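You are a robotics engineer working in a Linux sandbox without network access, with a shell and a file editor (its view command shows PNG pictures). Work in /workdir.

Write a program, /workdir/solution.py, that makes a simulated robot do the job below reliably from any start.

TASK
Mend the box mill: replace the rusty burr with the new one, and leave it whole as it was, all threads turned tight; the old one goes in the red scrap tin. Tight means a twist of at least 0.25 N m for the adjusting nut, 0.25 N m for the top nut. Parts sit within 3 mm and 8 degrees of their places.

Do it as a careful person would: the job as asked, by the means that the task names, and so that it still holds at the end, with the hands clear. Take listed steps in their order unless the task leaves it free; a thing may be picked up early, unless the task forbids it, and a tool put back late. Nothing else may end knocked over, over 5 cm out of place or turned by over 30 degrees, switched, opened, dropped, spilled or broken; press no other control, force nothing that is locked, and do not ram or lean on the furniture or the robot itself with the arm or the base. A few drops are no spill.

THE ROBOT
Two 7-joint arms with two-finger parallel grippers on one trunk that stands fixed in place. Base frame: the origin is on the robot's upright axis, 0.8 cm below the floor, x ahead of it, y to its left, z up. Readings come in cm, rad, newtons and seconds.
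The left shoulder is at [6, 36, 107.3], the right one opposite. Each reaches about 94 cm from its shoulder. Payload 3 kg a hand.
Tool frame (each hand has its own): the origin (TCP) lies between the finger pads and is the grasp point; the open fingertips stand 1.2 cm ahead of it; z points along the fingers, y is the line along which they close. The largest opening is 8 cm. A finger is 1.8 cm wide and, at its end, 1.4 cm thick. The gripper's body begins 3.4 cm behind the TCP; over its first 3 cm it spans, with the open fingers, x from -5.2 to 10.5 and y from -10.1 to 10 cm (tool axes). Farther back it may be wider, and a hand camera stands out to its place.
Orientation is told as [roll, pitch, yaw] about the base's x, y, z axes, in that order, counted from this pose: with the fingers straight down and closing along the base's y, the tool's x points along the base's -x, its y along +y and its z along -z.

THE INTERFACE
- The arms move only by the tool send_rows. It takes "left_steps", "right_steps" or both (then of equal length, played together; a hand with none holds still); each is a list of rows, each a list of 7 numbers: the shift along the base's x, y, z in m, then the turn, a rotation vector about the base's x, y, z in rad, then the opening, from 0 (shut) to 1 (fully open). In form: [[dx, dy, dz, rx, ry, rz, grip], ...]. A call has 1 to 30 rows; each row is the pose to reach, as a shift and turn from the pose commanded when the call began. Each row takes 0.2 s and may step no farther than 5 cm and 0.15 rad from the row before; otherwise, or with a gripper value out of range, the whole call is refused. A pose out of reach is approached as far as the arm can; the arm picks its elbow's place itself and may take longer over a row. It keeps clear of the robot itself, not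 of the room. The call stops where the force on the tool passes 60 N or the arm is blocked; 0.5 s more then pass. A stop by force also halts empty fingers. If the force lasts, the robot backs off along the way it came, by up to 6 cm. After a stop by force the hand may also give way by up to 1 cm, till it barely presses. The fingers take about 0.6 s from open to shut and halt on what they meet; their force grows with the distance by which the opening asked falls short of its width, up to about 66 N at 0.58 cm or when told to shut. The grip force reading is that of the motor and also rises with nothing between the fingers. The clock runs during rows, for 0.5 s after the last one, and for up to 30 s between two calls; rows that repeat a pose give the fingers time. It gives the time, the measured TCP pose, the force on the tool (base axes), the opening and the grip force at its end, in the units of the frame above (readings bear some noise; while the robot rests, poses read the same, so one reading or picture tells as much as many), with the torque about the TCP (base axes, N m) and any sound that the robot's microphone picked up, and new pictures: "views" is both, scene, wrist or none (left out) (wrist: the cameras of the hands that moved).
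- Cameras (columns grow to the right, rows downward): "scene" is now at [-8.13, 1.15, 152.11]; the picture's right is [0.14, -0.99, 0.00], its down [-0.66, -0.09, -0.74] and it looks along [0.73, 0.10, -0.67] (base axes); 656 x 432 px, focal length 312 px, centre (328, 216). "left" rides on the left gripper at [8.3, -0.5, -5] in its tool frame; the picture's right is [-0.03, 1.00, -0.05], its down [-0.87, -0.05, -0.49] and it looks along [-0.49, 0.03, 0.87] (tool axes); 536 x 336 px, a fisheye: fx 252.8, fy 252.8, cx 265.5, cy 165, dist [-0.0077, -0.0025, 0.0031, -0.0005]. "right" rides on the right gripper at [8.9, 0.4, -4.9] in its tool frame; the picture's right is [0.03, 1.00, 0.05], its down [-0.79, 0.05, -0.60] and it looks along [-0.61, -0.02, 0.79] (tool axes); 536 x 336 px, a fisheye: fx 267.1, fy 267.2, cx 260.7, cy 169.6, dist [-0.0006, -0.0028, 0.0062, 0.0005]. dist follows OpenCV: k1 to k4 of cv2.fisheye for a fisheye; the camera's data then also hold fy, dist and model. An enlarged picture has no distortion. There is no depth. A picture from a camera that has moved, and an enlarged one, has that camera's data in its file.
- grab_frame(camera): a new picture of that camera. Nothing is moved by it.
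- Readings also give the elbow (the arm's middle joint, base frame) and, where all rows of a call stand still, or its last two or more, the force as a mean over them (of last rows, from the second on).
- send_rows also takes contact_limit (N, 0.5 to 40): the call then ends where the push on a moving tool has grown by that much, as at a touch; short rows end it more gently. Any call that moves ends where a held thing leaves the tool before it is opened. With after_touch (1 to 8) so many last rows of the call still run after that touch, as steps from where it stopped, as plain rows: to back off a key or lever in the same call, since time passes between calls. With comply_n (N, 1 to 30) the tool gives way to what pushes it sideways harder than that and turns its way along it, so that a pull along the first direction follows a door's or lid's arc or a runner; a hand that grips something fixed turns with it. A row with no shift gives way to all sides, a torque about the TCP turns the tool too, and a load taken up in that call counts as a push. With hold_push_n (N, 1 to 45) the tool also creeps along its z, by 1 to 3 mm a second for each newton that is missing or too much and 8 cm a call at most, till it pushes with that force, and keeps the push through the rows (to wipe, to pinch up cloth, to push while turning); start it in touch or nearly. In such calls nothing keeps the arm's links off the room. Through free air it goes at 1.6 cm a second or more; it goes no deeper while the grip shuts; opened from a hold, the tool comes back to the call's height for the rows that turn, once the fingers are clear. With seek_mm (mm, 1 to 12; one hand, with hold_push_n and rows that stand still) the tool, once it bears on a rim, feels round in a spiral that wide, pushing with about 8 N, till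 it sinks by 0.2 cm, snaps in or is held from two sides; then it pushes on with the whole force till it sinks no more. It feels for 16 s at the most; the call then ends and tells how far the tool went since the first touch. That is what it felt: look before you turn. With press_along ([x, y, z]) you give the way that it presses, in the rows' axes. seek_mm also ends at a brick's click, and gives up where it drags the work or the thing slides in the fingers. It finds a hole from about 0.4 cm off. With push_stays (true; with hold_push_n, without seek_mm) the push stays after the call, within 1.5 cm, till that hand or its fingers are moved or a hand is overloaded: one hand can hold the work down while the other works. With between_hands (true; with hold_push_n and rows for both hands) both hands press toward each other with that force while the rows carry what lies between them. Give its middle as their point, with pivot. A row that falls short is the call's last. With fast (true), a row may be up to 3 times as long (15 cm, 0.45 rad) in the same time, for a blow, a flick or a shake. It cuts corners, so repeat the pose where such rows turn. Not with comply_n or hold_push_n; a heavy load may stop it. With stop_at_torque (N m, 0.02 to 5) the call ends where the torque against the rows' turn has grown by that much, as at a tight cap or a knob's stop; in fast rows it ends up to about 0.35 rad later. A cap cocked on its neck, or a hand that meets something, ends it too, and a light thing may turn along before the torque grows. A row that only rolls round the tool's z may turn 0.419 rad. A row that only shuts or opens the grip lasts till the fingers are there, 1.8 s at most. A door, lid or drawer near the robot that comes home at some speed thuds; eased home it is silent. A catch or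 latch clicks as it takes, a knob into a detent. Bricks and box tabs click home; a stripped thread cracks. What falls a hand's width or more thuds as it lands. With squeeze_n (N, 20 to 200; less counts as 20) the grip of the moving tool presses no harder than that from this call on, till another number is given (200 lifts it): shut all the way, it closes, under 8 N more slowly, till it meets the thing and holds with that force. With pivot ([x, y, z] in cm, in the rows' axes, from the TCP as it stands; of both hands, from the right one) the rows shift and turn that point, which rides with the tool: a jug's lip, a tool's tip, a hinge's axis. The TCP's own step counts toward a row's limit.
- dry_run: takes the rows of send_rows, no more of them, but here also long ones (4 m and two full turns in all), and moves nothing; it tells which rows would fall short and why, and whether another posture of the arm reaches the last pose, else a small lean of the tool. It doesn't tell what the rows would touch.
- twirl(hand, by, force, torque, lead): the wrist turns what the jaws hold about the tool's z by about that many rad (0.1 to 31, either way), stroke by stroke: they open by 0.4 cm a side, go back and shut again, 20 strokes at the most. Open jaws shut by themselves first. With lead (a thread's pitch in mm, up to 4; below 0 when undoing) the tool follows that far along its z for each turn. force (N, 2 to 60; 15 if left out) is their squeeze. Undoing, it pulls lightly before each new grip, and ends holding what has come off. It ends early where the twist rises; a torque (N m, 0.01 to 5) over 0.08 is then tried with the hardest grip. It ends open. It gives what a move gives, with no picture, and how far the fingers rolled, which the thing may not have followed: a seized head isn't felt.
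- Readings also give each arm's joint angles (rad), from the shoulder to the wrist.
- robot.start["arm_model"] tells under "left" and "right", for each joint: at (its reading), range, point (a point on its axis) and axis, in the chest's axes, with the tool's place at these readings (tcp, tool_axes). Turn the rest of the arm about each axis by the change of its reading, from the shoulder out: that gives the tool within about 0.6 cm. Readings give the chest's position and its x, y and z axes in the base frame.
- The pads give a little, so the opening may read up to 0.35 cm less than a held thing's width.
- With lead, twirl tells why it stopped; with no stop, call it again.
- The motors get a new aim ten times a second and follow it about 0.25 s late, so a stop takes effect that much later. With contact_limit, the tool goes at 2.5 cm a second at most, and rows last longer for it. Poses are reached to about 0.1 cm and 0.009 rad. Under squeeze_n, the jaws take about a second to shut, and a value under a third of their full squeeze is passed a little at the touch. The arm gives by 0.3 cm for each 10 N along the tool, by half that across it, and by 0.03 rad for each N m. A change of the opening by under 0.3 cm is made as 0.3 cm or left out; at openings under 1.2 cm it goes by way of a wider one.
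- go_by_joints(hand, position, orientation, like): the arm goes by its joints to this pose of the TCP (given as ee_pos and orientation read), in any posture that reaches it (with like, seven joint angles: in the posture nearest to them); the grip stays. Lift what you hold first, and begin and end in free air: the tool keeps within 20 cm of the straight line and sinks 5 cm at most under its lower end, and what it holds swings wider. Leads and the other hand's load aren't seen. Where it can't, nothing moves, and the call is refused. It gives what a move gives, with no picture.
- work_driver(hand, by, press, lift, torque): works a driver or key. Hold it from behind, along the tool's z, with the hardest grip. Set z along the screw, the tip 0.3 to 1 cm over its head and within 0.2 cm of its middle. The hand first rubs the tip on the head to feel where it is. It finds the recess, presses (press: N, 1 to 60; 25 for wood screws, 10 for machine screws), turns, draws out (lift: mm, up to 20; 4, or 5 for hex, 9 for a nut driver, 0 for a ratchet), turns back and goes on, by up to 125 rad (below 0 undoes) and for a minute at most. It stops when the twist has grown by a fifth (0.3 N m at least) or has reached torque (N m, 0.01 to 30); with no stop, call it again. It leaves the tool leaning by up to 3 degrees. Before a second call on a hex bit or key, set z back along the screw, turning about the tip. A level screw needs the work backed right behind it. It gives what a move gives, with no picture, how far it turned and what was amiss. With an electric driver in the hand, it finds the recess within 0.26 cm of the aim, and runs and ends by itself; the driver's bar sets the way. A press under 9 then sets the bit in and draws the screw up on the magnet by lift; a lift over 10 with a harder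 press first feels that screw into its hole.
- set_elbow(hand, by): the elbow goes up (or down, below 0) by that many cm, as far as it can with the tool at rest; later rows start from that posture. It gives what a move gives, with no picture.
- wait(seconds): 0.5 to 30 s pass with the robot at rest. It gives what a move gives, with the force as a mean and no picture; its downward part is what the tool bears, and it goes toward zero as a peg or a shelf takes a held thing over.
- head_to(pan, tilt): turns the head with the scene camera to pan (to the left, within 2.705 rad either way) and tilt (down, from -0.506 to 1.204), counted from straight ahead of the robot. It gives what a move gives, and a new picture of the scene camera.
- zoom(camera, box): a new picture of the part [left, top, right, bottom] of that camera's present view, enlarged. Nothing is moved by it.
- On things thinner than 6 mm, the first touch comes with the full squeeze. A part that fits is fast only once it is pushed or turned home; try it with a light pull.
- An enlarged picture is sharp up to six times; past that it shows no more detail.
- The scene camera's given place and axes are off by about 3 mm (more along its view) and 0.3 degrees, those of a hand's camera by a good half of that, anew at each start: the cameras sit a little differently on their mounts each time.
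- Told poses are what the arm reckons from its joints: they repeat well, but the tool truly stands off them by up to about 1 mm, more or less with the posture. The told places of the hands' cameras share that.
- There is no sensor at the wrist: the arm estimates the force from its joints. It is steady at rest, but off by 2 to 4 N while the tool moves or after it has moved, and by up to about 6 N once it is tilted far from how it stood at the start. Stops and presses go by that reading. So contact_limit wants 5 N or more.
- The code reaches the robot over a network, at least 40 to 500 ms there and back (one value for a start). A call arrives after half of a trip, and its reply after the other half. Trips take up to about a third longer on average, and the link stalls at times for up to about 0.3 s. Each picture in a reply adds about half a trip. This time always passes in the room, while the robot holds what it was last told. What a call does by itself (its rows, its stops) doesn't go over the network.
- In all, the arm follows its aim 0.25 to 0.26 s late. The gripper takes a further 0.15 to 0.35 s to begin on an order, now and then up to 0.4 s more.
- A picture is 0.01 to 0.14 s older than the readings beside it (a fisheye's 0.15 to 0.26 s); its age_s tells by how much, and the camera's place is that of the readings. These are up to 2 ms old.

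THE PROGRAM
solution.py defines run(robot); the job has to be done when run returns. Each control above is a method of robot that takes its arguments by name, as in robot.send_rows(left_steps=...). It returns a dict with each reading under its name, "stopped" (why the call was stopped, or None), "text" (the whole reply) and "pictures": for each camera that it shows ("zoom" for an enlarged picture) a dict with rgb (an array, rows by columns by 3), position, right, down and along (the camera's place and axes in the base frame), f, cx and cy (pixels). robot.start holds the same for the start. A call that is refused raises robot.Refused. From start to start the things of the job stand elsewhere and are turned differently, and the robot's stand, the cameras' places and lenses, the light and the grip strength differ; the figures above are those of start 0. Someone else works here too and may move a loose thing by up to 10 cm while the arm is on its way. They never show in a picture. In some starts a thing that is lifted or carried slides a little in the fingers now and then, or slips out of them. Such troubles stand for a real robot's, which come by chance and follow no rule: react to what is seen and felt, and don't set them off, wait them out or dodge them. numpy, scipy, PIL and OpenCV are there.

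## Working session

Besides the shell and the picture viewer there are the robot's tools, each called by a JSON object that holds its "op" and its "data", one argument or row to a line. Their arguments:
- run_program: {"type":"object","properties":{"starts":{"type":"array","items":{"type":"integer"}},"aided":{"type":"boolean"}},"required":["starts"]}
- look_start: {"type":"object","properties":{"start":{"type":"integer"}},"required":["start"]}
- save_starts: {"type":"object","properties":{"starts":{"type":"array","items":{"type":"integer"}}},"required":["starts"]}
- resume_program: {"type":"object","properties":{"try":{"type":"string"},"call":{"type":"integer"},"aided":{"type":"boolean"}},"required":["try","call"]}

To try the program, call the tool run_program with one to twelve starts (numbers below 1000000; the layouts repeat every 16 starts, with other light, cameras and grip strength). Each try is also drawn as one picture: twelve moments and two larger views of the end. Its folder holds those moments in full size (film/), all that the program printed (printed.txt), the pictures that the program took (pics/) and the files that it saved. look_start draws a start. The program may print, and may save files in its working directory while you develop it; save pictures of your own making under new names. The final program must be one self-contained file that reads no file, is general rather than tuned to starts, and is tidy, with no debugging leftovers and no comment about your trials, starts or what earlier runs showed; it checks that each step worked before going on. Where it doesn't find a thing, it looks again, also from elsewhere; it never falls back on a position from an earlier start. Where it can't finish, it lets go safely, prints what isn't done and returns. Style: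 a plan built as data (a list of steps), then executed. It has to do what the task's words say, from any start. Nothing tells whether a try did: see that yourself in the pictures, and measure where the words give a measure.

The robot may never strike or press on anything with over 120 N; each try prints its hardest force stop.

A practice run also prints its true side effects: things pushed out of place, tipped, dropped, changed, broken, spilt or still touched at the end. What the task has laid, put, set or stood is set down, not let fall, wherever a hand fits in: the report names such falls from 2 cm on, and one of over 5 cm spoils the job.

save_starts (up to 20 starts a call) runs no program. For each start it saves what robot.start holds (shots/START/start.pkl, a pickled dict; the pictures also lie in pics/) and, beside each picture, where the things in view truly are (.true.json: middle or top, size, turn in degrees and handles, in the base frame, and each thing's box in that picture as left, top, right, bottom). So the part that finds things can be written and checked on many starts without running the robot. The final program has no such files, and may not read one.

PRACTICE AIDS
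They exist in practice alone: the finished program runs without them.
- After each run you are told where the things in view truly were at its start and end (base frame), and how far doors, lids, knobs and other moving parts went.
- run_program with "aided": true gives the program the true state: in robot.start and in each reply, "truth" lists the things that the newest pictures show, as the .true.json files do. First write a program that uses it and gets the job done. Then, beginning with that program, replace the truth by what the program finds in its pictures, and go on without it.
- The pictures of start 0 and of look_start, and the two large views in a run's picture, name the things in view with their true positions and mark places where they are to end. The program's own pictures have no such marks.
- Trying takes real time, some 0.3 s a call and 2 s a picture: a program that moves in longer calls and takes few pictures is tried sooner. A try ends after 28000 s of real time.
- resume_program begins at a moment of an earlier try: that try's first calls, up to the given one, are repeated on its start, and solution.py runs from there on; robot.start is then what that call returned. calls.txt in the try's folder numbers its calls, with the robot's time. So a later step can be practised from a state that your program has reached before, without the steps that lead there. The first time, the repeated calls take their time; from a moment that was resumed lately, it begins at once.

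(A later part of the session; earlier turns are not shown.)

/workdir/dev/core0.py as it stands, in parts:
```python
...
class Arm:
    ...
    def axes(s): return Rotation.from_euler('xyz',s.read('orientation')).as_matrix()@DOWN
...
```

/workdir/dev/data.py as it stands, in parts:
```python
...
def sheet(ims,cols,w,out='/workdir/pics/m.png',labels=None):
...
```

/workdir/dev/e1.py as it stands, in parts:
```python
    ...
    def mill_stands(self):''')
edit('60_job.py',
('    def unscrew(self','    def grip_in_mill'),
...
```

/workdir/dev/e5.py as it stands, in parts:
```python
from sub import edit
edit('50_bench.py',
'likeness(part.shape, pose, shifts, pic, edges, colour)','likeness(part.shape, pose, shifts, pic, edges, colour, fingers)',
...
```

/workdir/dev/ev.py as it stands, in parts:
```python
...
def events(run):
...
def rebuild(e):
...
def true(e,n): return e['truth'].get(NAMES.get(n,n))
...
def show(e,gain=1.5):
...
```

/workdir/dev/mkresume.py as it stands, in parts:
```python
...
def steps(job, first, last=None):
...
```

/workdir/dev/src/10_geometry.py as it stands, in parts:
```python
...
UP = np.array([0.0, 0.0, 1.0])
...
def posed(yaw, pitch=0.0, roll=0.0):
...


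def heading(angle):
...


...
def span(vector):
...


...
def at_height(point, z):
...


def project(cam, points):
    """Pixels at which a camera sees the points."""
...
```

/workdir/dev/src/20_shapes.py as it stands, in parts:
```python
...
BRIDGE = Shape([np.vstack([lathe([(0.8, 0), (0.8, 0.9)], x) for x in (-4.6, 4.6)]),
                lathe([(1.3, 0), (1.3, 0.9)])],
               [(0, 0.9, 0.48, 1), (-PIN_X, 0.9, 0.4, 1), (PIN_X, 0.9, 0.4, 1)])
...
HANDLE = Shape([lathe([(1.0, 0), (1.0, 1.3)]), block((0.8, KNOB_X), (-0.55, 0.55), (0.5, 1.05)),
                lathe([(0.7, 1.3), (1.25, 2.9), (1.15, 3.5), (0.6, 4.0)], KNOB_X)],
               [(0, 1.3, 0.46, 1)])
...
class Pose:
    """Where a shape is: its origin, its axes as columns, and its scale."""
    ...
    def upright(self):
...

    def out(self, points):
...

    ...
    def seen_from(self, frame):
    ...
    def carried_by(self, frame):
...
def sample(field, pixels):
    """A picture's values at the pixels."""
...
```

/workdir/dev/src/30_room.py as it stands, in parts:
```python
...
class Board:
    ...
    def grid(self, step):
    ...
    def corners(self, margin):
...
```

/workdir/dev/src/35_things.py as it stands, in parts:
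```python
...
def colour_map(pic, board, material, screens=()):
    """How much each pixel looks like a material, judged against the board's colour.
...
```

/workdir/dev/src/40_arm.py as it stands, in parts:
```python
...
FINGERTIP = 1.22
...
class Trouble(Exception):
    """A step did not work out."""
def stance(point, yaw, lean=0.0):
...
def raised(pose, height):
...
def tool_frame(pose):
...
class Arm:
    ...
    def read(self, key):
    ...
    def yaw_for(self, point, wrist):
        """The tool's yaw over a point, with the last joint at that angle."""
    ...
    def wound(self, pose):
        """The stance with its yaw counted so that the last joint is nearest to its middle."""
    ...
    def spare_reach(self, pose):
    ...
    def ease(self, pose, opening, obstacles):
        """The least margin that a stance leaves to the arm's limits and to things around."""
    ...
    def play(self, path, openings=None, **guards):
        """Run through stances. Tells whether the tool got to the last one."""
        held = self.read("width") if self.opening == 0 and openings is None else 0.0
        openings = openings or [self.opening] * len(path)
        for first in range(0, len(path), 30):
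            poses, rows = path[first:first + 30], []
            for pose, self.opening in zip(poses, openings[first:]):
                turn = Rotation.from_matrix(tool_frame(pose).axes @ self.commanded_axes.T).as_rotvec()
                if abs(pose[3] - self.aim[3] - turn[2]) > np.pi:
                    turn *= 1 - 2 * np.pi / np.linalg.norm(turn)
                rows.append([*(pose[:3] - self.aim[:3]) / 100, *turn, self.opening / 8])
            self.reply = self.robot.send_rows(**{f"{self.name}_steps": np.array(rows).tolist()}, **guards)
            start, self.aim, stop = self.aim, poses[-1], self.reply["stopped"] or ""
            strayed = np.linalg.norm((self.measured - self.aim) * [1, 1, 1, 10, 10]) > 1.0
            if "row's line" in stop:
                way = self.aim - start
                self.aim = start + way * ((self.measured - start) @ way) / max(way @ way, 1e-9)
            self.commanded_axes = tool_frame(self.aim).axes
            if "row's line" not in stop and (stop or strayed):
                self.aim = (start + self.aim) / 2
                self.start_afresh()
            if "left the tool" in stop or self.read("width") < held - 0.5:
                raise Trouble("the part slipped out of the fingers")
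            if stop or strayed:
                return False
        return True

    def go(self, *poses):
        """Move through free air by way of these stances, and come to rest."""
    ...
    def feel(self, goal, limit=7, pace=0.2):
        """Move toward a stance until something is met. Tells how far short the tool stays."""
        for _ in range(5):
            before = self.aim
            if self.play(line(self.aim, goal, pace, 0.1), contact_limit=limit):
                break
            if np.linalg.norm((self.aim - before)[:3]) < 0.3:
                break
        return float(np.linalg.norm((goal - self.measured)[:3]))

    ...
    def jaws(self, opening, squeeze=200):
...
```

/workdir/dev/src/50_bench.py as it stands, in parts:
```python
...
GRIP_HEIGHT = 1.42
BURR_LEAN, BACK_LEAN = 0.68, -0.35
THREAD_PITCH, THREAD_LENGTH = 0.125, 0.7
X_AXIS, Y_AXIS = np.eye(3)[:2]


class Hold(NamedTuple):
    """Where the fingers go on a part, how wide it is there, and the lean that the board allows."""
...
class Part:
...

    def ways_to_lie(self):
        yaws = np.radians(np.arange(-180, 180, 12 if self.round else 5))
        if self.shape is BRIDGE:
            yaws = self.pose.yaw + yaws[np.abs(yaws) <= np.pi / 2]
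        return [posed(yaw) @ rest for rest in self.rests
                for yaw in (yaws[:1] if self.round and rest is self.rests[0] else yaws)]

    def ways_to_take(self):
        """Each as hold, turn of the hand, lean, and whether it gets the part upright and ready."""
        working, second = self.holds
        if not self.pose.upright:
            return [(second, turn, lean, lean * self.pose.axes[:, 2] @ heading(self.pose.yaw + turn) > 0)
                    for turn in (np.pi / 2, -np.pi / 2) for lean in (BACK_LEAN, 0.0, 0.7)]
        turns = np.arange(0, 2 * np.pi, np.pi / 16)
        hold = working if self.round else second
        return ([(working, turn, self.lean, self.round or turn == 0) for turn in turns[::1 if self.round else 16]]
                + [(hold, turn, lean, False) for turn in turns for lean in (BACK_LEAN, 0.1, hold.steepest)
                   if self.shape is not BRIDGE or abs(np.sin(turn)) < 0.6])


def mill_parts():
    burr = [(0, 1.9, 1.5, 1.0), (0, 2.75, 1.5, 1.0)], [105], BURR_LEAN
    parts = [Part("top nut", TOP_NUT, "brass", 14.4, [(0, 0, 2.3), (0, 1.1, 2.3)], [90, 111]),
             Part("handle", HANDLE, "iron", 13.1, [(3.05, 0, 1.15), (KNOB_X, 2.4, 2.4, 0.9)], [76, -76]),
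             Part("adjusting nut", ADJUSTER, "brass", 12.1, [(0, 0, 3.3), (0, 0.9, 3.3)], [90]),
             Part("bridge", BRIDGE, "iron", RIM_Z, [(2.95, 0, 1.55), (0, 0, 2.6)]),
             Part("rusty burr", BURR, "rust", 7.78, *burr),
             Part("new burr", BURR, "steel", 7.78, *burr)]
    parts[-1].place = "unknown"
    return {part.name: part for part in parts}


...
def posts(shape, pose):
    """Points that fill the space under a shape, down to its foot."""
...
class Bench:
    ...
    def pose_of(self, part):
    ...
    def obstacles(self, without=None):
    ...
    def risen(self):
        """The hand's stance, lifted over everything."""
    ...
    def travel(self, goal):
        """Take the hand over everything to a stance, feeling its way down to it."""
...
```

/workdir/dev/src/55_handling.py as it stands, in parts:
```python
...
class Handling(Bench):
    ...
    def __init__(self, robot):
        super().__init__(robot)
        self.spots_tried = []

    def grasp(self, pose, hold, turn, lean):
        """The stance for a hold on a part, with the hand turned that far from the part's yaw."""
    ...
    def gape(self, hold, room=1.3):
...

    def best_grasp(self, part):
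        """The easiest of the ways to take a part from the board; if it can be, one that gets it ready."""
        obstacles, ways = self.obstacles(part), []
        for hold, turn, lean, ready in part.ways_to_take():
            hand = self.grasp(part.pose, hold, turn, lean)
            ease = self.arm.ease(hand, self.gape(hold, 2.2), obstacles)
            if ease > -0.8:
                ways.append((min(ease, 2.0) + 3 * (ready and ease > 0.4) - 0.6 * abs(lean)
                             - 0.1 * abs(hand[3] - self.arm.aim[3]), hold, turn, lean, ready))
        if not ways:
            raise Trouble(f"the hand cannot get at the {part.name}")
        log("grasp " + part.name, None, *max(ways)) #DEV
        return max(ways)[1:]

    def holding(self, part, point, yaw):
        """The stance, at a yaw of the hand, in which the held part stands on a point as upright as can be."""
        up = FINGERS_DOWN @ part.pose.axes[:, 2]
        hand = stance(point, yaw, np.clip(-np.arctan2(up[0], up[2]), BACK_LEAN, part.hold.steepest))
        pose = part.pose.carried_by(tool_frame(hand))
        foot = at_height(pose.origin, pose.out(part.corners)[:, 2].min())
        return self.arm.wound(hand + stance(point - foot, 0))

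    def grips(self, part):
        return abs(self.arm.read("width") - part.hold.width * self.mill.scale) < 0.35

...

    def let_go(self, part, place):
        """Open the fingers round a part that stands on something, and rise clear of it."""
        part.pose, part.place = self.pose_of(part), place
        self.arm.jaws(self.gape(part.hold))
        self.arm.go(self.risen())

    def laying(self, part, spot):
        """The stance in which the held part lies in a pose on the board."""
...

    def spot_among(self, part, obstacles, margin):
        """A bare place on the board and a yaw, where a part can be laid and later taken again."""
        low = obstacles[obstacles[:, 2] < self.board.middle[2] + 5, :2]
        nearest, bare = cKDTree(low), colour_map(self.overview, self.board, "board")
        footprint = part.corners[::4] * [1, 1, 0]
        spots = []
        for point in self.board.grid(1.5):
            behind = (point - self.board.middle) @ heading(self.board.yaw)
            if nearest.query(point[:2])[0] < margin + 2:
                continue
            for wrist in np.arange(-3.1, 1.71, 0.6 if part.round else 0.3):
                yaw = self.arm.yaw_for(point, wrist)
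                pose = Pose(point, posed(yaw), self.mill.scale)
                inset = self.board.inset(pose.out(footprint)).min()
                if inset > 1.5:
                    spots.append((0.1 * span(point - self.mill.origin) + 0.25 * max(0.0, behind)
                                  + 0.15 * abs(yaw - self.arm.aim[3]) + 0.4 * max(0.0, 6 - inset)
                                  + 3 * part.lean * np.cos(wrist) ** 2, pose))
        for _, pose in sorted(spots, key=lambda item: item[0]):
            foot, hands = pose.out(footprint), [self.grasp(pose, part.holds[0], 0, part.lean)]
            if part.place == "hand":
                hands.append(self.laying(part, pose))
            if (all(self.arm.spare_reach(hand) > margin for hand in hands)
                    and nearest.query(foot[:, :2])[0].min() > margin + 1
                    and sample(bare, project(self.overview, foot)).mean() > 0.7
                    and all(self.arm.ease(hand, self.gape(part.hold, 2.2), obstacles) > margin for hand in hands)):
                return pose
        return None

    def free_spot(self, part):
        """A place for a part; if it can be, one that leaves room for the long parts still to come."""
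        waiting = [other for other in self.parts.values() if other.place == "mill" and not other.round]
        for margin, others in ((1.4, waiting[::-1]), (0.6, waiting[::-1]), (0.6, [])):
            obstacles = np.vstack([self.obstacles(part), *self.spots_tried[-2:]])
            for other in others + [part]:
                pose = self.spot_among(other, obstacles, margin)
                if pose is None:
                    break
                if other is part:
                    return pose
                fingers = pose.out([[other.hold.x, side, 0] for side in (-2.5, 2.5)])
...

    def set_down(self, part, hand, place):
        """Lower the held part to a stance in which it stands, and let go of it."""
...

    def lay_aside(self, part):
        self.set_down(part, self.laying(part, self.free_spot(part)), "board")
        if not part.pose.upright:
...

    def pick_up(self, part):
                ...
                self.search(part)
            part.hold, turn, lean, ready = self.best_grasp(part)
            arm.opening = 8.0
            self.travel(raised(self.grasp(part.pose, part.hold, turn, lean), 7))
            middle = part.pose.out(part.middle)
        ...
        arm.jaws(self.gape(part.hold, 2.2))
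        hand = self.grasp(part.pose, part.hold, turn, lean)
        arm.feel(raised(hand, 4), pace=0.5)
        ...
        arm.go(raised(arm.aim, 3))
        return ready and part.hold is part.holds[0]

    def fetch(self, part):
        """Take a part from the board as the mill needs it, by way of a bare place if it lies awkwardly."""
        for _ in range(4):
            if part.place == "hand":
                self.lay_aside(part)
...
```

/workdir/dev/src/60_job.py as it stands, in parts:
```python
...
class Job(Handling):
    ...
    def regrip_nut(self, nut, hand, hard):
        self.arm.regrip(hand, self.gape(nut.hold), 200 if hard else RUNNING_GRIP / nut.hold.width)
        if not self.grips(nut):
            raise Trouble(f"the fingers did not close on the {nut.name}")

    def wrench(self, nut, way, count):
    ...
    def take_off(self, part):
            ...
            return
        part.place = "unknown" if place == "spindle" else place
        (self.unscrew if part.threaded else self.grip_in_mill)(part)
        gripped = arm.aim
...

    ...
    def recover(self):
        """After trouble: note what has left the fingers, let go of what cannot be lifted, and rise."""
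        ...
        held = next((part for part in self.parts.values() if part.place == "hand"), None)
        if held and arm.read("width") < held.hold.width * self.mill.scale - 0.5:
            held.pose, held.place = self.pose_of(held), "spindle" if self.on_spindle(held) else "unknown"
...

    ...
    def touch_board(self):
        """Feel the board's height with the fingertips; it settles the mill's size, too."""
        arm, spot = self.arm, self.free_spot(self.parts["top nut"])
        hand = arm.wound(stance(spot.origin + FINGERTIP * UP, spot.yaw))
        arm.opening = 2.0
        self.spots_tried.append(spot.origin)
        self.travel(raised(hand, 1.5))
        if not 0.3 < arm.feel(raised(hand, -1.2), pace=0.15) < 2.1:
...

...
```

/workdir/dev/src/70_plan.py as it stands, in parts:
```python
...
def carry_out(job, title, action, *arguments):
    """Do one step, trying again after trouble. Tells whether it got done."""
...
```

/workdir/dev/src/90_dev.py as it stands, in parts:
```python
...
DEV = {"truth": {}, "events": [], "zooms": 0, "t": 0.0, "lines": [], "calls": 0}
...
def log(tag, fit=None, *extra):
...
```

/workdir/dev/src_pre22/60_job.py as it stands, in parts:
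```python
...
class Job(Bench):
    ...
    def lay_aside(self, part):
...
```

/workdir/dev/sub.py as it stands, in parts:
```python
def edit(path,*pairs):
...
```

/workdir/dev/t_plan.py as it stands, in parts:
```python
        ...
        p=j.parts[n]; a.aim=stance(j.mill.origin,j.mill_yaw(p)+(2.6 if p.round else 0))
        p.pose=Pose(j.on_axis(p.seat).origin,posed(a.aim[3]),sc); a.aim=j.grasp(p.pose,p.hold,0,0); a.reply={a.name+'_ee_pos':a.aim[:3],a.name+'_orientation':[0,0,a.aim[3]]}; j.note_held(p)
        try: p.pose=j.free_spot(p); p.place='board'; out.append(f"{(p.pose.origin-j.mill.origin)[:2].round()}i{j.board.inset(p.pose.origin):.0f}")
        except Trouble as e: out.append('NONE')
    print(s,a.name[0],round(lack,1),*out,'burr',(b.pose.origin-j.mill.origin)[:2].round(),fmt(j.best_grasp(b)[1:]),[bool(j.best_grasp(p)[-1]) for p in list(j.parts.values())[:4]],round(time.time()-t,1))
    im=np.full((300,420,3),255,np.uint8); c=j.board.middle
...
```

```bash
cd /workdir && cat > /tmp/h.py <<'E'
import sys; sys.path.insert(0,'dev')
from ev import *
E=events('026_start0')
e0=[e for e in E if e['tag']=='on board handle']
e=[e for e in E if e['tag']=='== put on the handle'][0]
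j,p=rebuild(e); h=j.parts['handle']
print(h.pose.origin,h.pose.axes,h.pose.yaw, true(e,'handle'))
ob=j.obstacles(h)
for hold,turn,lean,ready in h.ways_to_take():
    hand=j.grasp(h.pose,hold,turn,lean)
    print(turn,lean,ready,hand,j.arm.ease(hand,j.gape(hold,2.2),ob), j.arm.ease(hand,j.gape(hold,2.2),np.empty((0,3))))
sheet([show(x) for x in e0],2,500)
E
python3 /tmp/h.py; cat dev/src/35_things.py
```

```text
[56.88 39.63 79.04] [[ 0.33  0.17 -0.93]
 [-0.94  0.05 -0.33]
 [-0.01  0.98  0.18]] -1.2317320077820297 {'name': 'box mill handle', 'centre': [56.2, 35.0, 79.3], 'size': [10.2, 2.7, 4.3], 'yaw': -70.0, 'tilt': 76, 'foot_top_z': [77.2, 81.5]}
1.5707963267948966 -0.35 True [57.06 31.54 79.62  0.34 -0.35] -1.3415366570091987 13.189770773402135
1.5707963267948966 0.0 False [57.06 31.54 79.42  0.34  0.  ] -1.2432122652196433 13.189770773402135
1.5707963267948966 0.7 False [57.06 31.54 79.62  0.34  0.7 ] -1.0465634816405398 13.189770773402135
-1.5707963267948966 -0.35 False [57.06 31.54 79.62 -2.8  -0.35] -1.1448878734300934 6.077487997879523
-1.5707963267948966 0.0 False [57.06 31.54 79.42 -2.8   0.  ] -1.2432122652196433 6.077487997879523
-1.5707963267948966 0.7 True [57.06 31.54 79.62 -2.8   0.7 ] -1.439861048798754 6.077487997879523

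# ---------------------------------------------------------------- loose things on the board

MATERIALS = {
    "brass": lambda red, green, blue: (green - blue - 0.2) / 0.25,
    "iron": lambda red, green, blue: np.minimum(-red - 0.5, blue - red - 0.1) / 0.25,
    "steel": lambda red, green, blue: (blue - red - 0.1) / 0.25,
    "rust": lambda red, green, blue: np.minimum(-green - 0.3, 2 * (red - green) + 0.2) / 0.25,
    "red": lambda red, green, blue: (red - green - 0.3) / 0.3,
    "board": lambda red, green, blue: 2 - np.maximum(abs(red - green), abs(green - blue)) / 0.12,
}
TIN_HALF, TIN_TOP, TIN_FLOOR = 4.5, 1.6, 0.4
TIN = Shape([block((-TIN_HALF, TIN_HALF), (-TIN_HALF, TIN_HALF), (0, TIN_TOP))])


def open_view(pic, screens):
    """The pixels that none of these things cover or border on."""
    free = np.ones(pic["rgb"].shape[:2], np.uint8)
    for shape, pose in screens:
        for solid in shape.solids:
            pixels = np.clip(project(pic, pose.out(solid)), -9999, 9999).astype(np.int32)
            cv2.fillConvexPoly(free, cv2.convexHull(pixels), 0)
    return cv2.erode(free, np.ones((11, 11), np.uint8))


def colour_map(pic, board, material, screens=()):
    """How much each pixel looks like a material, judged against the board's colour.

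    Bright steel mirrors what is round it, so sharp changes of brightness count for it as well.
    """
    tones = np.log(cv2.GaussianBlur(pic["rgb"].astype(np.float32), (0, 0), 1.2) + 6)
    free = open_view(pic, screens)
    pixels = project(pic, board.grid(0.7))
    pixels = pixels[in_picture(pic, pixels) & (sample(free, pixels) > 0)]
    ground = np.median(sample(tones, pixels) if len(pixels) > 30 else tones.reshape(-1, 3), 0)
    look = np.clip(MATERIALS[material](*np.moveaxis(tones - ground, -1, 0)), 0, 1)
    if material == "steel":
        window = np.ones((int(0.2 * pixels_per_cm(pic, board.middle)) + 3,) * 2, np.uint8)
        contrast = cv2.morphologyEx(tones.mean(-1), cv2.MORPH_GRADIENT, window)
        look = np.clip(look + 0.6 * np.clip((contrast - 0.2) / 0.2, 0, 1), 0, 1)
    return free * look


def patches(pic, colour, board, radius):
    """Places on or by the board where a colour forms a patch of about that radius, best first."""
    chart = Chart(pic, board.middle + UP, (32, 46), 0.3)
    field = (sample(colour, project(pic, chart.points)) * chart.seen
             * np.interp(board.inset(chart.points), [-8, -7, 0, 0.3], [0, 0.4, 0.4, 1]))
    out = np.hypot(*chart.offsets(1.4 * radius + 2.6))
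    score = (mean_under(field, out < radius)
             - 1.5 * mean_under(field, np.abs(out - 1.4 * radius - 2) < 0.5))
    found = []
    while len(found) < 4 and score.max() > 0.12:
        found.append(chart.peak(score)[1] - UP)
        score[np.linalg.norm(chart.points - found[-1], axis=-1) < 2 * radius + 2] = 0
    return found


def find_tin(pic, colour, guess):
    """The tin as the rectangle round the red patch near a guess."""
    chart = Chart(pic, guess + 0.8 * TIN_TOP * UP, (11, 11), 0.15)
    red = (sample(colour, project(pic, chart.points)) * chart.seen > 0.5).astype(np.uint8)
    red = cv2.morphologyEx(red, cv2.MORPH_CLOSE, np.ones((5, 5), np.uint8))
    contours = cv2.findContours(red.T.copy(), cv2.RETR_EXTERNAL, cv2.CHAIN_APPROX_NONE)[0]
    if not contours:
        return None
    middle, sides, angle = max(map(cv2.minAreaRect, contours), key=lambda box: min(box[1]))
    halves = np.array(sides) * chart.cell / 2
    if halves.min() < 0.7 * TIN_HALF or halves.max() > 1.4 * TIN_HALF:
        return None
    origin = at_height(chart.points[0, 0, :2] + np.array(middle) * chart.cell, guess[2])
    return Pose(origin, posed(np.radians(angle)), halves.mean() / TIN_HALF)
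```

View /workdir/pics/m.png

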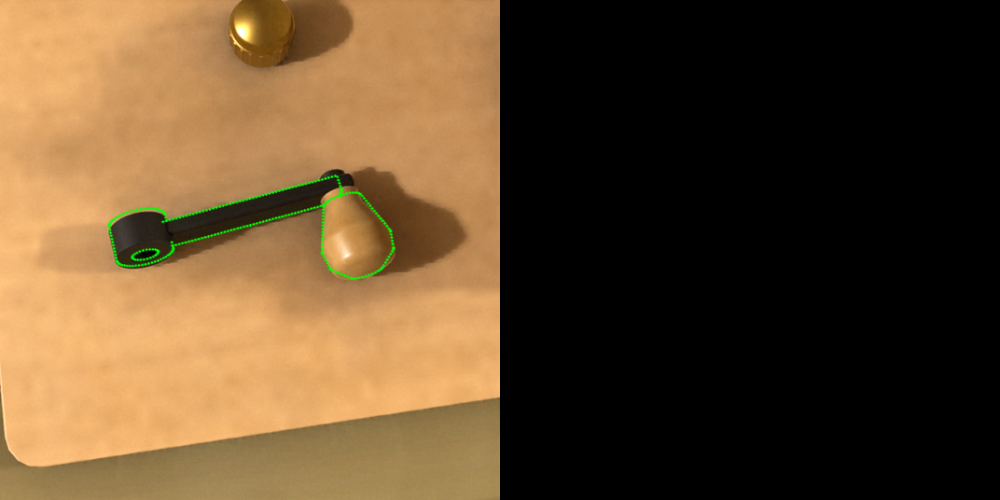

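```bash
cd /workdir && cat dev/src/10_geometry.py | sed -n 1,95p; sed -n 1,150p dev/src/20_shapes.py
```

```text
from typing import NamedTuple

import cv2
import numpy as np
from scipy.optimize import least_squares
from scipy.spatial import ConvexHull, cKDTree
from scipy.spatial.transform import Rotation

# ---------------------------------------------------------------- geometry

UP = np.array([0.0, 0.0, 1.0])
FINGERS_DOWN = np.diag([-1.0, 1.0, -1.0])


def spin(vector):
    return Rotation.from_rotvec(vector).as_matrix()


def posed(yaw, pitch=0.0, roll=0.0):
    return Rotation.from_euler("xyz", [roll, pitch, yaw]).as_matrix()


def heading(angle):
    return np.array([np.cos(angle), np.sin(angle), 0.0])


def bearing(vector):
    return float(np.arctan2(vector[1], vector[0]))


def span(vector):
    return float(np.hypot(vector[0], vector[1]))


def wrap(angle, period=2 * np.pi):
    return (angle + period / 2) % period - period / 2


def at_height(point, z):
    return np.array([point[0], point[1], z])


def project(cam, points):
    """Pixels at which a camera sees the points."""
    rel = np.asarray(points, float) - cam["position"]
    x, y, z = rel @ cam["right"], rel @ cam["down"], rel @ cam["along"]
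    if cam.get("model") == "fisheye":
        r = np.maximum(np.hypot(x, y), 1e-9)
        angle = np.arctan2(r, z)
        gain = angle * np.polyval([*cam["dist"][::-1], 1.0], angle ** 2) / r
    else:
        gain = 1 / np.maximum(z, 1e-3)
    return np.stack([cam["cx"] + cam["f"] * x * gain,
                     cam["cy"] + cam.get("fy", cam["f"]) * y * gain], -1)


def in_picture(pic, pixels, margin=1):
    height, width = pic["rgb"].shape[:2]
    return np.all((pixels > margin) & (pixels < [width - margin, height - margin]), -1)


class Chart:
    """A picture redrawn from straight above, true to scale on one level plane."""

    def __init__(self, pic, middle, half, cell):
        steps = [np.arange(-round(h / cell), round(h / cell) + 1) * cell for h in half]
        x, y = np.meshgrid(*steps, indexing="ij")
        self.cell = cell
        self.points = np.dstack([x, y, 0 * x]) + middle
        pixels = project(pic, self.points)
        self.seen = in_picture(pic, pixels)
        blur = 0.4 * cell * pic["f"] / np.linalg.norm(middle - pic["position"])
        smooth = cv2.GaussianBlur(pic["rgb"].astype(np.float32), (0, 0), max(blur, 0.4))
        self.rgb = cv2.remap(smooth, (pixels - 0.5).astype(np.float32), None,
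                             cv2.INTER_LINEAR, borderMode=cv2.BORDER_REPLICATE)
        self.log = np.log(self.rgb + 6)

    def offsets(self, reach, yaw=0.0):
        """Coordinates of a square of cells, along and across a direction."""
        steps = np.arange(-round(reach / self.cell), round(reach / self.cell) + 1) * self.cell
        x, y = np.meshgrid(steps, steps, indexing="ij")
        return x * np.cos(yaw) + y * np.sin(yaw), y * np.cos(yaw) - x * np.sin(yaw)

    def peak(self, score):
        cell = np.unravel_index(np.argmax(score), score.shape)
        return float(score[cell]), self.points[cell].copy()


def mean_under(field, mask):
    """The mean of a field under a mask, for every place of the mask's middle."""
    kernel = mask.astype(np.float32)
    return cv2.filter2D(field.astype(np.float32), -1, kernel / kernel.sum(),
                        borderType=cv2.BORDER_REPLICATE)


# ---------------------------------------------------------------- shapes
# Sizes are in cm for a mill of scale 1; the scale is measured on the mill at hand.

class Shape:
    """A thing as convex solids, and as circles (x, z, radius, facing) on its level faces."""

    def __init__(self, solids, circles=()):
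        self.solids, self.circles = list(solids), list(circles)
        self.walls = [np.unique(ConvexHull(s).equations.round(4), axis=0) for s in self.solids]
        self.core = np.array([0.4 * s.mean(0) + 0.6 * corner for s in self.solids[:2]
                              for corner in s[::max(1, len(s) // 12)]])


def lathe(profile, x=0.0):
    """The corners of a solid of revolution with this profile of (radius, z)."""
    angles = np.linspace(0, 2 * np.pi, 40, endpoint=False)
    return np.array([r * heading(a) + [x, 0, z] for r, z in profile for a in angles])


def block(xs, ys, zs):
    return np.array([[x, y, z] for x in xs for y in ys for z in zs], float)


RIM_Z, RIM_OUTER, RIM_INNER = 11.2, 5.21, 4.09
BOX_HALF, BOX_TOP, SPINDLE_TOP = 5.65, 7.8, 15.6
PIN_X, KNOB_X = 4.55, 7.2

RIM = Shape([], [(0, RIM_Z, RIM_OUTER, 1), (0, RIM_Z, RIM_INNER, 1)])
SPINDLE = Shape([lathe([(0.39, RIM_Z), (0.39, SPINDLE_TOP - 0.1), (0.29, SPINDLE_TOP)])])
BODY = Shape([block((-BOX_HALF, BOX_HALF), (-BOX_HALF, BOX_HALF), (BOX_TOP - 0.4, BOX_TOP)),
              lathe([(3.0, 9.4), (RIM_OUTER, RIM_Z - 0.4), (RIM_OUTER, RIM_Z)]),
              *(lathe([(0.27, RIM_Z), (0.27, RIM_Z + 0.5), (0.18, RIM_Z + 0.6)], x)
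                for x in (-PIN_X, PIN_X)), *SPINDLE.solids], RIM.circles)
BULK = Shape([block((-6.2, 6.2), (-7.0, 7.0), (0, BOX_TOP)), lathe([(5.5, BOX_TOP), (5.5, 11.8)])])
BURR = Shape([lathe([(1.71, 0), (0.95, 1.8)]), lathe([(0.8, 1.8), (0.8, 3.25)])],
             [(0, 3.25, 0.46, 1), (0, 3.25, 0.8, 1), (0, 0, 0.46, -1), (0, 0, 1.68, -1)])
BRIDGE = Shape([np.vstack([lathe([(0.8, 0), (0.8, 0.9)], x) for x in (-4.6, 4.6)]),
                lathe([(1.3, 0), (1.3, 0.9)])],
               [(0, 0.9, 0.48, 1), (-PIN_X, 0.9, 0.4, 1), (PIN_X, 0.9, 0.4, 1)])
ADJUSTER = Shape([lathe([(1.655, 0), (1.655, 1.0)])], [(0, 1.0, 0.5, 1)])
HANDLE = Shape([lathe([(1.0, 0), (1.0, 1.3)]), block((0.8, KNOB_X), (-0.55, 0.55), (0.5, 1.05)),
                lathe([(0.7, 1.3), (1.25, 2.9), (1.15, 3.5), (0.6, 4.0)], KNOB_X)],
               [(0, 1.3, 0.46, 1)])
TOP_NUT = Shape([lathe([(1.15, 0), (1.15, 1.14), (1.07, 1.58), (0.94, 1.77), (0.55, 1.97), (0.1, 2.08)])],
                [(0, 0, 0.46, -1), (0, 0, 1.12, -1)])


class Pose:
    """Where a shape is: its origin, its axes as columns, and its scale."""

    def __init__(self, origin, axes, scale):
        self.origin, self.axes, self.scale = np.asarray(origin, float), axes, scale

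    @property
    def yaw(self):
        return bearing(self.axes[:, 0])

    @property
    def upright(self):
        return self.axes[2, 2] > 0.95

    def out(self, points):
        return self.origin + self.scale * np.asarray(points, float) @ self.axes.T

    def into(self, points):
        return (points - self.origin) @ self.axes / self.scale

    def seen_from(self, frame):
        return Pose(frame.into(self.origin), frame.axes.T @ self.axes, self.scale)

    def carried_by(self, frame):
        return Pose(frame.out(self.origin), frame.axes @ self.axes, self.scale)

    def moved(self, change):
        """The pose after a change of (shift, turn about the origin, growth)."""
        return Pose(self.origin + change[:3], spin(change[3:6]) @ self.axes,
                    self.scale * (1 + change[6]))


# ---------------------------------------------------------------- fitting shapes to pictures

def hidden(points, eye, walls):
    """Which points a convex solid hides from the eye."""
    depth = points @ walls[:, :3].T + walls[:, 3] + 0.02
    rate = (eye - points) @ walls[:, :3].T
    cross = -depth / np.where(np.abs(rate) < 1e-9, 1e-9, rate)
    return (np.where(rate < 0, cross, 0).max(1, initial=0)
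            < np.where(rate >= 0, cross, 1).min(1, initial=1))


def outline(shape, pose, cam, screens=()):
    """Points on a shape's visible edges and the edges' directions, in the shape's frame."""
    eye = pose.into(cam["position"])
    points, tangents = [], []
    for index, solid in enumerate(shape.solids):
        pixels = project(cam, pose.out(solid)).astype(np.float32)
        loop = solid[cv2.convexHull(pixels, returnPoints=False)[:, 0]]
        sides = np.roll(loop, -1, 0) - loop
        lengths = np.linalg.norm(sides, axis=1)
        ends = np.cumsum(lengths)
        marks = np.arange(0.01, ends[-1], 0.12)
        side = np.searchsorted(ends, marks)
        way = sides[side] / lengths[side, None]
        spots = loop[side] + way * (marks - ends[side] + lengths[side])[:, None]
        bare = np.ones(len(spots), bool)
        for walls in shape.walls[:index] + shape.walls[index + 1:]:
            bare &= (spots @ walls[:, :3].T + walls[:, 3]).max(1) > 0.05
        points.append(spots[bare])
        tangents.append(way[bare])
    for x, z, radius, facing in shape.circles:
        if (eye[2] - z) * facing > 0:
            rays = np.array([heading(a) for a in np.arange(0, 2 * np.pi, 0.12 / radius)])
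            points.append(radius * rays + [x, 0, z])
            tangents.append(np.cross(UP, rays))
    points, tangents = np.vstack(points), np.vstack(tangents)
    shown = in_picture(cam, project(cam, pose.out(points)), 4)
    for other, place in [(shape, pose), *screens]:
        for walls in other.walls:
            shown &= ~hidden(place.into(pose.out(points)), place.into(cam["position"]), walls)
    return points[shown], tangents[shown]


def nearest_edges(pic, points, ahead, reach):
    """For each point of an outline, the picture's edge within reach (cm) across it.

    Gives the edges' pixels, their normals in cm for each pixel, and how distinct they are.
    """
    if "tones" not in pic:
        pic["tones"] = np.log(cv2.GaussianBlur(pic["rgb"].astype(np.float32), (0, 0), 1.0) + 20)
    pixels = project(pic, points)
    along = project(pic, ahead) - pixels
    along /= np.maximum(np.linalg.norm(along, axis=1, keepdims=True), 1e-9)
    normals = along[:, ::-1] * [1, -1]
    per_cm = pic["f"] / np.mean((points - pic["position"]) @ pic["along"])
    width = max(reach * per_cm, 2.5)
    steps = np.arange(-np.ceil(width) - 1, np.ceil(width) + 1.1, 0.5)
    lines = pixels[:, None] + steps[:, None] * normals[:, None] - 0.5
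    strips = np.mean([cv2.remap(pic["tones"], (lines + k * along[:, None]).astype(np.float32), None,
                                cv2.INTER_LINEAR, borderMode=cv2.BORDER_REPLICATE)
                      for k in (-2, 0, 2)], 0)
    slope = np.linalg.norm(strips[:, 4:] - strips[:, :-4], axis=-1)
    steps = steps[2:-2]
    crest = (slope[:, 1:-1] >= slope[:, :-2]) & (slope[:, 1:-1] >= slope[:, 2:])
    merit = crest * np.sqrt(slope[:, 1:-1]) * np.exp(-0.5 * (steps[1:-1] / width) ** 2)
    rows, best = np.arange(len(points)), 1 + np.argmax(merit, 1)
    before, top, after = (slope[rows, best + k] for k in (-1, 0, 1))
    offset = steps[best] + np.clip(0.25 * (after - before) / (2 * top - before - after + 1e-6), -0.5, 0.5)
    distinct = np.clip((top - 0.02) / 0.04, 0, 1) * crest[rows, best - 1]
    return pixels + offset[:, None] * normals, normals / per_cm, distinct
```

```bash
cd /workdir/dev && cat sub.py && python3 - <<'E'
from sub import edit
edit('50_bench.py',
('    def ways_to_take(self):','def mill_parts():'),
'''    def ready_ways(self, pose):
        """Holds, each with a turn and a lean of the hand, that fit the part for the mill or get it upright."""
        if pose.upright:
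            return [(self.holds[0], turn, self.lean) for turn in HAND_TURNS if self.round or turn == 0]
        return [(self.holds[1], turn, lean) for turn in (np.pi / 2, -np.pi / 2) for lean in (BACK_LEAN, 0.7)
                if lean * pose.axes[:, 2] @ heading(pose.yaw + turn) > 0]

    def other_ways(self):
        """Holds, each with a turn and a lean of the hand, that only serve to lay the part elsewhere."""
        (working, second), upright, ways = self.holds, self.pose.upright, []
        thickness = self.corners[np.abs(self.corners[:, 0]) < 2, 2].max()
        for turn in HAND_TURNS:
            lengthwise = abs(np.sin(turn)) > 0.6 and not (self.round and upright)
            if lengthwise or self.shape is BRIDGE:
                hold = second
            else:
                hold = working if upright else Hold(working.x, thickness / 2, thickness)
            for lean in (BACK_LEAN, 0.0, hold.steepest):
                onto_knob = self.shape is HANDLE and hold is working and lean * np.cos(turn) > 0
                if not (onto_knob or self.shape is BRIDGE and lengthwise):
                    ways.append((hold, turn, lean))
        return ways


''',
'''X_AXIS, Y_AXIS = np.eye(3)[:2]
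''','''HAND_TURNS = np.arange(32) * np.pi / 16
X_AXIS, Y_AXIS = np.eye(3)[:2]
''')
edit('55_handling.py',
"        self.spots_tried = []\n","        self.spots_tried, self.held_width = [], 0.0\n",
('    def best_grasp(self, part):','    def holding(self'),
'''    def ease_of(self, pose, way, obstacles):
        return self.arm.ease(self.grasp(pose, *way), self.gape(way[0], 2.2), obstacles)

    def best_grasp(self, part):
        """The easiest of the ways to take a part from the board; if it can be, one that gets it ready."""
        obstacles, ready, found = self.obstacles(part), part.ready_ways(part.pose), []
        for way in ready + part.other_ways():
            ease, (_, turn, lean) = self.ease_of(part.pose, way, obstacles), way
            merit = 3 if way in ready and ease > 0.4 else -abs(np.sin(2 * turn))
            roll = abs(self.grasp(part.pose, *way)[3] - self.arm.aim[3])
            if ease > -0.8:
                found.append((merit + min(ease, 2.0) - 0.6 * abs(lean) - 0.1 * roll, way))
        if not found:
            raise Trouble(f"the hand cannot get at the {part.name}")
        log("grasp " + part.name, None, max(found)[0], *max(found)[1]) #DEV
        return max(found)[1]

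''',
('    def grips(self, part):','    def let_go('),
'''    def check_grip(self, part):
        width = self.arm.read("width")
        if width < 0.3 or part.hold is part.holds[0] and abs(width - self.gape(part.hold, 0)) > 0.35:
            raise Trouble(f"the fingers did not close on the {part.name}")

    def shut_on(self, part, hand):
        """Go down to a stance round a part, shut the fingers, and note how it sits in them."""
        if self.arm.feel(hand, pace=0.4) > 0.3:
            raise Trouble(f"the hand met something over the {part.name}")
        self.arm.jaws(0)
        self.check_grip(part)
        self.note_held(part)

    def note_held(self, part):
        part.place, part.pose = "hand", part.pose.seen_from(self.arm.frame)
        part.pose.origin[1] -= part.pose.out([part.hold.x, 0, part.hold.z])[1]
        self.held_width = self.arm.read("width")

''',
('    def laying(self','    def set_down('),
'''    def spot_among(self, part, obstacles, margin):
        """A bare place where a part can be laid and later taken again: the hand's stance, and its pose."""
        arm, held = self.arm, part.place == "hand"
        lying = Pose(np.zeros(3), np.eye(3), self.mill.scale)
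        if held:
            lying = part.pose.carried_by(tool_frame(self.holding(part, np.zeros(3), 0.0)))
        footprint, spots = lying.out(part.corners[::4]) * [1, 1, 0], []
        nearest = cKDTree(obstacles[obstacles[:, 2] < self.board.middle[2] + 5, :2])
        bare = colour_map(self.overview, self.board, "board")
        for point in self.board.grid(1.5):
            if nearest.query(point[:2])[0] < margin + 2:
                continue
            behind = (point - self.board.middle) @ heading(self.board.yaw)
            for wrist in np.arange(-3.1, 1.71, 0.6 if part.round else 0.3):
                yaw = arm.yaw_for(point, wrist)
                place = Pose(point, posed(yaw), 1.0)
                inset = self.board.inset(place.out(footprint)).min()
                cost = (0.1 * span(point - self.mill.origin) + 0.25 * max(0.0, behind) + 0.4 * max(0.0, 6 - inset)
                        + 0.15 * abs(yaw - arm.aim[3]) + 3 * part.lean * np.cos(wrist) ** 2)
                if inset > 1.5:
                    spots.append((cost, place))
        for _, place in sorted(spots, key=lambda item: item[0]):
            foot, pose = place.out(footprint), lying.carried_by(place)
            hand = (self.holding(part, place.origin, place.yaw) if held
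                    else self.grasp(pose, part.hold, 0, part.lean))
            if (arm.spare_reach(hand) > margin and nearest.query(foot[:, :2])[0].min() > margin + 1
                    and sample(bare, project(self.overview, foot)).mean() > 0.7
                    and arm.ease(hand, self.gape(part.hold, 2.2), obstacles) > margin
                    and any(self.ease_of(pose, way, obstacles) > margin for way in part.ready_ways(pose))):
                return hand, pose
        return None, None

    def free_spot(self, part):
        """The stance for laying a part down; if it can be, where it leaves room for the long parts."""
        long_parts = [other for other in self.parts.values() if not other.round]
        waiting = [other for other in long_parts[::-1] if other.place == "mill"]
        rooms = [other.finger_room(other.pose) for other in long_parts if other.place == "board"]
        for margin, others in ((1.4, waiting), (0.6, waiting), (0.6, [])):
            obstacles = np.vstack([self.obstacles(part), *rooms, *self.spots_tried[-2:]])
            for other in others + [part]:
                hand, pose = self.spot_among(other, obstacles, margin)
                if pose is None:
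                    break
                if other is part:
                    return hand
                obstacles = np.vstack([obstacles, posts(other.shape, pose), other.finger_room(pose)])
        self.spots_tried.clear()
        raise Trouble(f"there is no room on the board for the {part.name}")

''',
'''        self.set_down(part, self.laying(part, self.free_spot(part)), "board")''','''        self.set_down(part, self.free_spot(part), "board")''',
'''            part.hold, turn, lean, ready = self.best_grasp(part)
''','''            part.hold, turn, lean = way = self.best_grasp(part)
            ready = part.pose.upright and way in part.ready_ways(part.pose)
''',
'''        return ready and part.hold is part.holds[0]''','''        return ready''',
"        for _ in range(4):\n            if part.place","        for _ in range(5):\n            if part.place")
edit('55_handling.py','part.hold, turn, lean = way = self.best_grasp(part)\n            ready =','way = self.best_grasp(part)\n            part.hold, ready = way[0],',
'self.grasp(part.pose, part.hold, turn, lean), 7))','self.grasp(part.pose, *way), 7))',
'hand = self.grasp(part.pose, part.hold, turn, lean)','hand = self.grasp(part.pose, *way)')
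edit('50_bench.py','''    def ways_to_lie(self):''','''    def finger_room(self, pose):
        return pose.out([[self.holds[0].x, side, 0] for side in (-2.5, 2.5)])

    def ways_to_lie(self):''')
edit('60_job.py','''        if not self.grips(nut):
            raise Trouble(f"the fingers did not close on the {nut.name}")
''','''        self.check_grip(nut)
''','''        if not self.grips(nut):
            raise Trouble("the fingers did not close on the top nut")
''','''        self.check_grip(nut)
''',
'held.hold.width * self.mill.scale - 0.5:','max(0.2, self.held_width - 0.5):',
'''        arm, spot = self.arm, self.free_spot(self.parts["top nut"])
        hand = arm.wound(stance(spot.origin + FINGERTIP * UP, spot.yaw))
        arm.opening = 2.0
        self.spots_tried.append(spot.origin)
''','''        arm, hand = self.arm, raised(self.free_spot(self.parts["top nut"]), FINGERTIP - GRIP_HEIGHT)
        arm.opening = 2.0
        self.spots_tried.append(hand[:3])
''')
edit('40_arm.py','self.read("width") < held - 0.5:','self.read("width") < held - 0.4:')
E
cd .. && sed -i 's/try: p.pose=j.free_spot(p);/try: p.pose=p.pose.carried_by(tool_frame(j.free_spot(p)));/; s/a.reply={a.name+/a.reply={a.name+"_width":2,a.name+/; s/fmt(j.best_grasp(b)\[1:\]),\[bool(j.best_grasp(p)\[-1\])/fmt(j.best_grasp(b)[1:]),[j.best_grasp(p) in p.ready_ways(p.pose)/' dev/t_plan.py && python3 dev/t_plan.py 0 1 2 3 4 5 6 7 8 9 10 11 12 13 14 15
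```

```text
def edit(path,*pairs):
    path='/workdir/dev/src/'+path; s=open(path).read()
    for a,b in zip(pairs[::2],pairs[1::2]):
        if isinstance(a,tuple):
            i=s.index(a[0]); k=s.index(a[1],i+1); s=s[:i]+b+s[k:]
        else:
            assert s.count(a)==1,(s.count(a),a); s=s.replace(a,b)
    open(path,'w').write(s)
0 l -16.2 [  8. -19.]i13 [-8. 16.]i6 [ 11. -15.]i9 [ 1. 19.]i10 burr [ -4. -12.] [4.71 1.  ] [True, True, True, True] 6.3
1 r -8.9 [-11. -19.]i3 [  6. -20.]i7 [  6. -26.]i4 [ 1. 17.]i6 burr [ -7. -12.] [4.52 0.68] [True, True, True, True] 5.7
2 l -3.4 [-12. -11.]i6 [-2. 26.]i11 [ 3. 16.]i9 [-5. 17.]i10 burr [-15.  -3.] [3.93 0.68] [True, True, True, True] 4.4
3 r 3.1 [-15. -16.]i5 [  2. -21.]i5 [ -7. -14.]i12 [ -2. -25.]i8 burr [-11.  -9.] [3.14 0.68] [True, True, True, True] 6.0
4 l -3.1 [ -6. -14.]i7 [-5. 16.]i4 [-2. 23.]i6 [ 4. 16.]i13 burr [-14. -19.] [4.12 0.68] [True, True, True, True] 5.2
5 l -22.2 [  3. -22.]i5 [ 10. -14.]i14 [-4. 22.]i8 [ 1. 16.]i11 burr [  4. -16.] [5.11 0.68] [True, True, True, True] 6.0
6 l -8.6 [ 2. 19.]i6 [ 7. 17.]i7 [ -6. -18.]i4 [  2. -17.]i11 burr [ -3. -12.] [4.52 0.68] [True, True, True, True] 4.6
7 l -20.7 [ 1. 17.]i8 [-6. 16.]i7 [  7. -23.]i13 [  3. -16.]i11 burr [ -4. -20.] [3.73 0.68] [True, True, True, True] 5.4
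8 r -6.6 [ -6. -18.]i6 [-3. 18.]i4 [ 10. -11.]i9 [  4. -16.]i15 burr [ -8. -14.] [4.71 0.68] [True, True, True, True] 6.1
9 l -9.1 [-5. 22.]i9 [ -2. -17.]i14 [-11.  20.]i8 [-3. 18.]i12 burr [ -5. -12.] [4.52 0.68] [True, True, True, True] 4.8
10 l -21.0 [-7. 13.]i8 [  6. -17.]i14 [-12.  14.]i5 [  1. -22.]i8 burr [  3. -12.] [4.91 0.68] [True, True, True, True] 4.3
11 l -6.8 [-9. 13.]i7 [-7. 18.]i8 [-0. 29.]i7 [-1. 18.]i14 burr [-12.   0.] [3.14 1.  ] [True, True, True, True] 4.6
12 l -4.8 [-4. 22.]i7 [ -3. -17.]i8 [-6. 15.]i6 [ 2. 17.]i13 burr [ -9. -20.] [4.32 0.68] [True, True, True, True] 4.7
13 l -3.6 [ 3. 18.]i8 [-2. 18.]i8 [-9. 19.]i5 [ -7. -14.]i10 burr [-14. -11.] [4.32 0.68] [True, True, True, True] 5.1
14 l -3.5 [-6. 16.]i7 [ 1. 19.]i5 [-10.  20.]i4 [ -2. -17.]i10 burr [-11. -25.] [4.12 0.68] [True, True, True, True] 4.8
15 l -0.3 [-8. 15.]i8 [-2. 18.]i6 [-11.  20.]i5 [ -7. -15.]i11 burr [-15.  -8.] [4.52 0.68] [True, True, True, True] 4.7
```

```bash
cd /workdir/dev && python3 - <<'E'
from sub import edit
edit('60_job.py','''        part.place = "unknown" if place == "spindle" else place
''','''        part.hold, part.place = part.holds[0], "unknown" if place == "spindle" else place
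''')
E
cd .. && grep -E '== put on the handle' runs/026_start0/log.txt | head -1; grep -E '== put in the new' runs/026_start9/log.txt runs/026_start15/log.txt runs/024_start8/log.txt | head -3
cat > dev/exp_topple.py <<'E'

def topple(job, name):
    part, arm = job.parts[name], job.arm
    obstacles = job.obstacles(part)
    def merit(turn):
        hand = job.grasp(part.pose, part.holds[0], turn, -0.4)
        return min(arm.ease(hand, 5, obstacles), arm.ease(hand + [0, 0, 2, 0, 1.6], 5, obstacles))
    turn = max(HAND_TURNS, key=merit)
    if merit(turn) < 0.5:
        job.fetch(part); job.lay_aside(part)
        turn = max(HAND_TURNS, key=merit)
    part.hold = part.holds[0]
    hand = job.grasp(part.pose, part.hold, turn, -0.4)
    arm.opening = job.gape(part.hold, 2.2)
    job.travel(raised(hand, 3)); job.shut_on(part, hand)
    low = stance(at_height(hand, job.board.middle[2] + 4.0), hand[3], 1.2)
    arm.go(raised(arm.aim, 6), raised(low, 3)); arm.feel(raised(low, -2.5)); arm.jaws(6); 
    part.pose, part.place = job.pose_of(part), "unknown"
    arm.go(job.risen()); log("toppled " + name, None, merit(turn))

def fetch_and_lay(job, name):
    job.fetch(job.parts[name]); job.lay_aside(job.parts[name])

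def experiment(job, key):
    if key.startswith("026_start0"):
        steps(job, "put on the handle", "point the handle as it was")
        names = ["top nut"]
    else:
        names = ["new burr", "adjusting nut", "top nut"]
    for name in names:
        try: topple(job, name)
        except Trouble as e: print("topple", name, e); job.recover()
        print(name, carry_out(job, "fetch " + name, fetch_and_lay, name))
E
```

```text
[288 t729 z46] == put on the handle | 
runs/026_start9/log.txt:[155 t418 z24] == put in the new burr | 
runs/026_start15/log.txt:[156 t403 z24] == put in the new burr | 
runs/024_start8/log.txt:[156 t414 z24] == put in the new burr | 
```

```bash
cd /workdir && python3 dev/mkresume.py dev/exp_topple.py 026_start0:288 026_start9:155 024_start8:156 && python3 -c "import solution"
```

```text
026_start0:288 729.0 TROUBLE the hand cannot get at the handle / put on the handle
026_start9:155 418.3 grasp new burr
024_start8:156 414.6 grasp new burr
```

{"op": "resume_program", "data": {
  "try": "026_start0",
  "call": 288,
  "aided": true
}}

```text
start 0: the program ran to its end; ended at 1002 s after 105 calls; force stops 0; side effects: none; picture: runs/027_start0/film.png
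truly, at the start (base frame, cm): wooden box mill middle [62.5, 16.7, 86.3], turned -73.0 degrees; new burr middle [59.4, 5.3, 79.8], turned 20.0 degrees; mill bridge middle [63.0, 16.9, 90.5], turned -73.0 degrees; box mill handle middle [64.2, 12.9, 93.8], turned -73.0 degrees; adjusting nut middle [63.0, 16.9, 91.5], turned -73.0 degrees; top nut middle [63.0, 16.9, 94.8], turned 178.0 degrees; rusty burr middle [63.0, 16.9, 88.1], turned -73.0 degrees; red scrap tin top [65.9, -10.7, 78.4], turned 123.0 degrees; measure button middle [47.8, 52.8, 79.8], slid to -0.0 (shut 0.0, open 0.3); laser measure middle [49.3, 54.0, 78.2], turned 38.0 degrees; red scrap tin middle [65.9, -10.7, 78.8], turned 33.0 degrees
truly, at the end (base frame, cm): wooden box mill middle [62.5, 16.7, 86.3], turned -73.0 degrees; new burr middle [62.9, 16.9, 88.1], turned -90.0 degrees; mill bridge middle [62.9, 16.8, 90.5], turned -72.0 degrees; box mill handle middle [64.5, 13.0, 93.8], turned -68.0 degrees; adjusting nut middle [62.9, 16.9, 91.5], turned 149.0 degrees; top nut middle [71.4, -1.6, 79.1], turned -118.0 degrees; rusty burr middle [65.7, -10.7, 80.2], turned -95.0 degrees; red scrap tin top [65.9, -10.8, 78.4], turned 123.0 degrees; red scrap tin middle [65.9, -10.8, 78.8], turned 33.0 degrees; mending board middle [67.6, 15.8, 77.4], turned -78.0 degrees; box mill leaflet middle [100.9, 11.4, 90.1], turned -73.0 degrees; orange half middle [90.7, -22.6, 79.5], turned -28.0 degrees; orange half middle [87.5, -28.5, 79.5], turned -28.0 degrees; fruit plate middle [90.8, -26.5, 77.8], turned -28.0 degrees; orange half middle [94.2, -28.3, 79.5], turned -28.0 degrees
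truly, parts that move: measure button slides from 0 (shut) to 3 (open) mm: -0 at the start, -0 to -0 on the way, -0 at the end; wire bail turns from 0 (shut) to 115 (open) degrees: 0 at the start, 0 to 0.1 on the way, 0.1 at the end
top nut True
t 1002 calls 393 zooms 12 real 421 cpu 31
```

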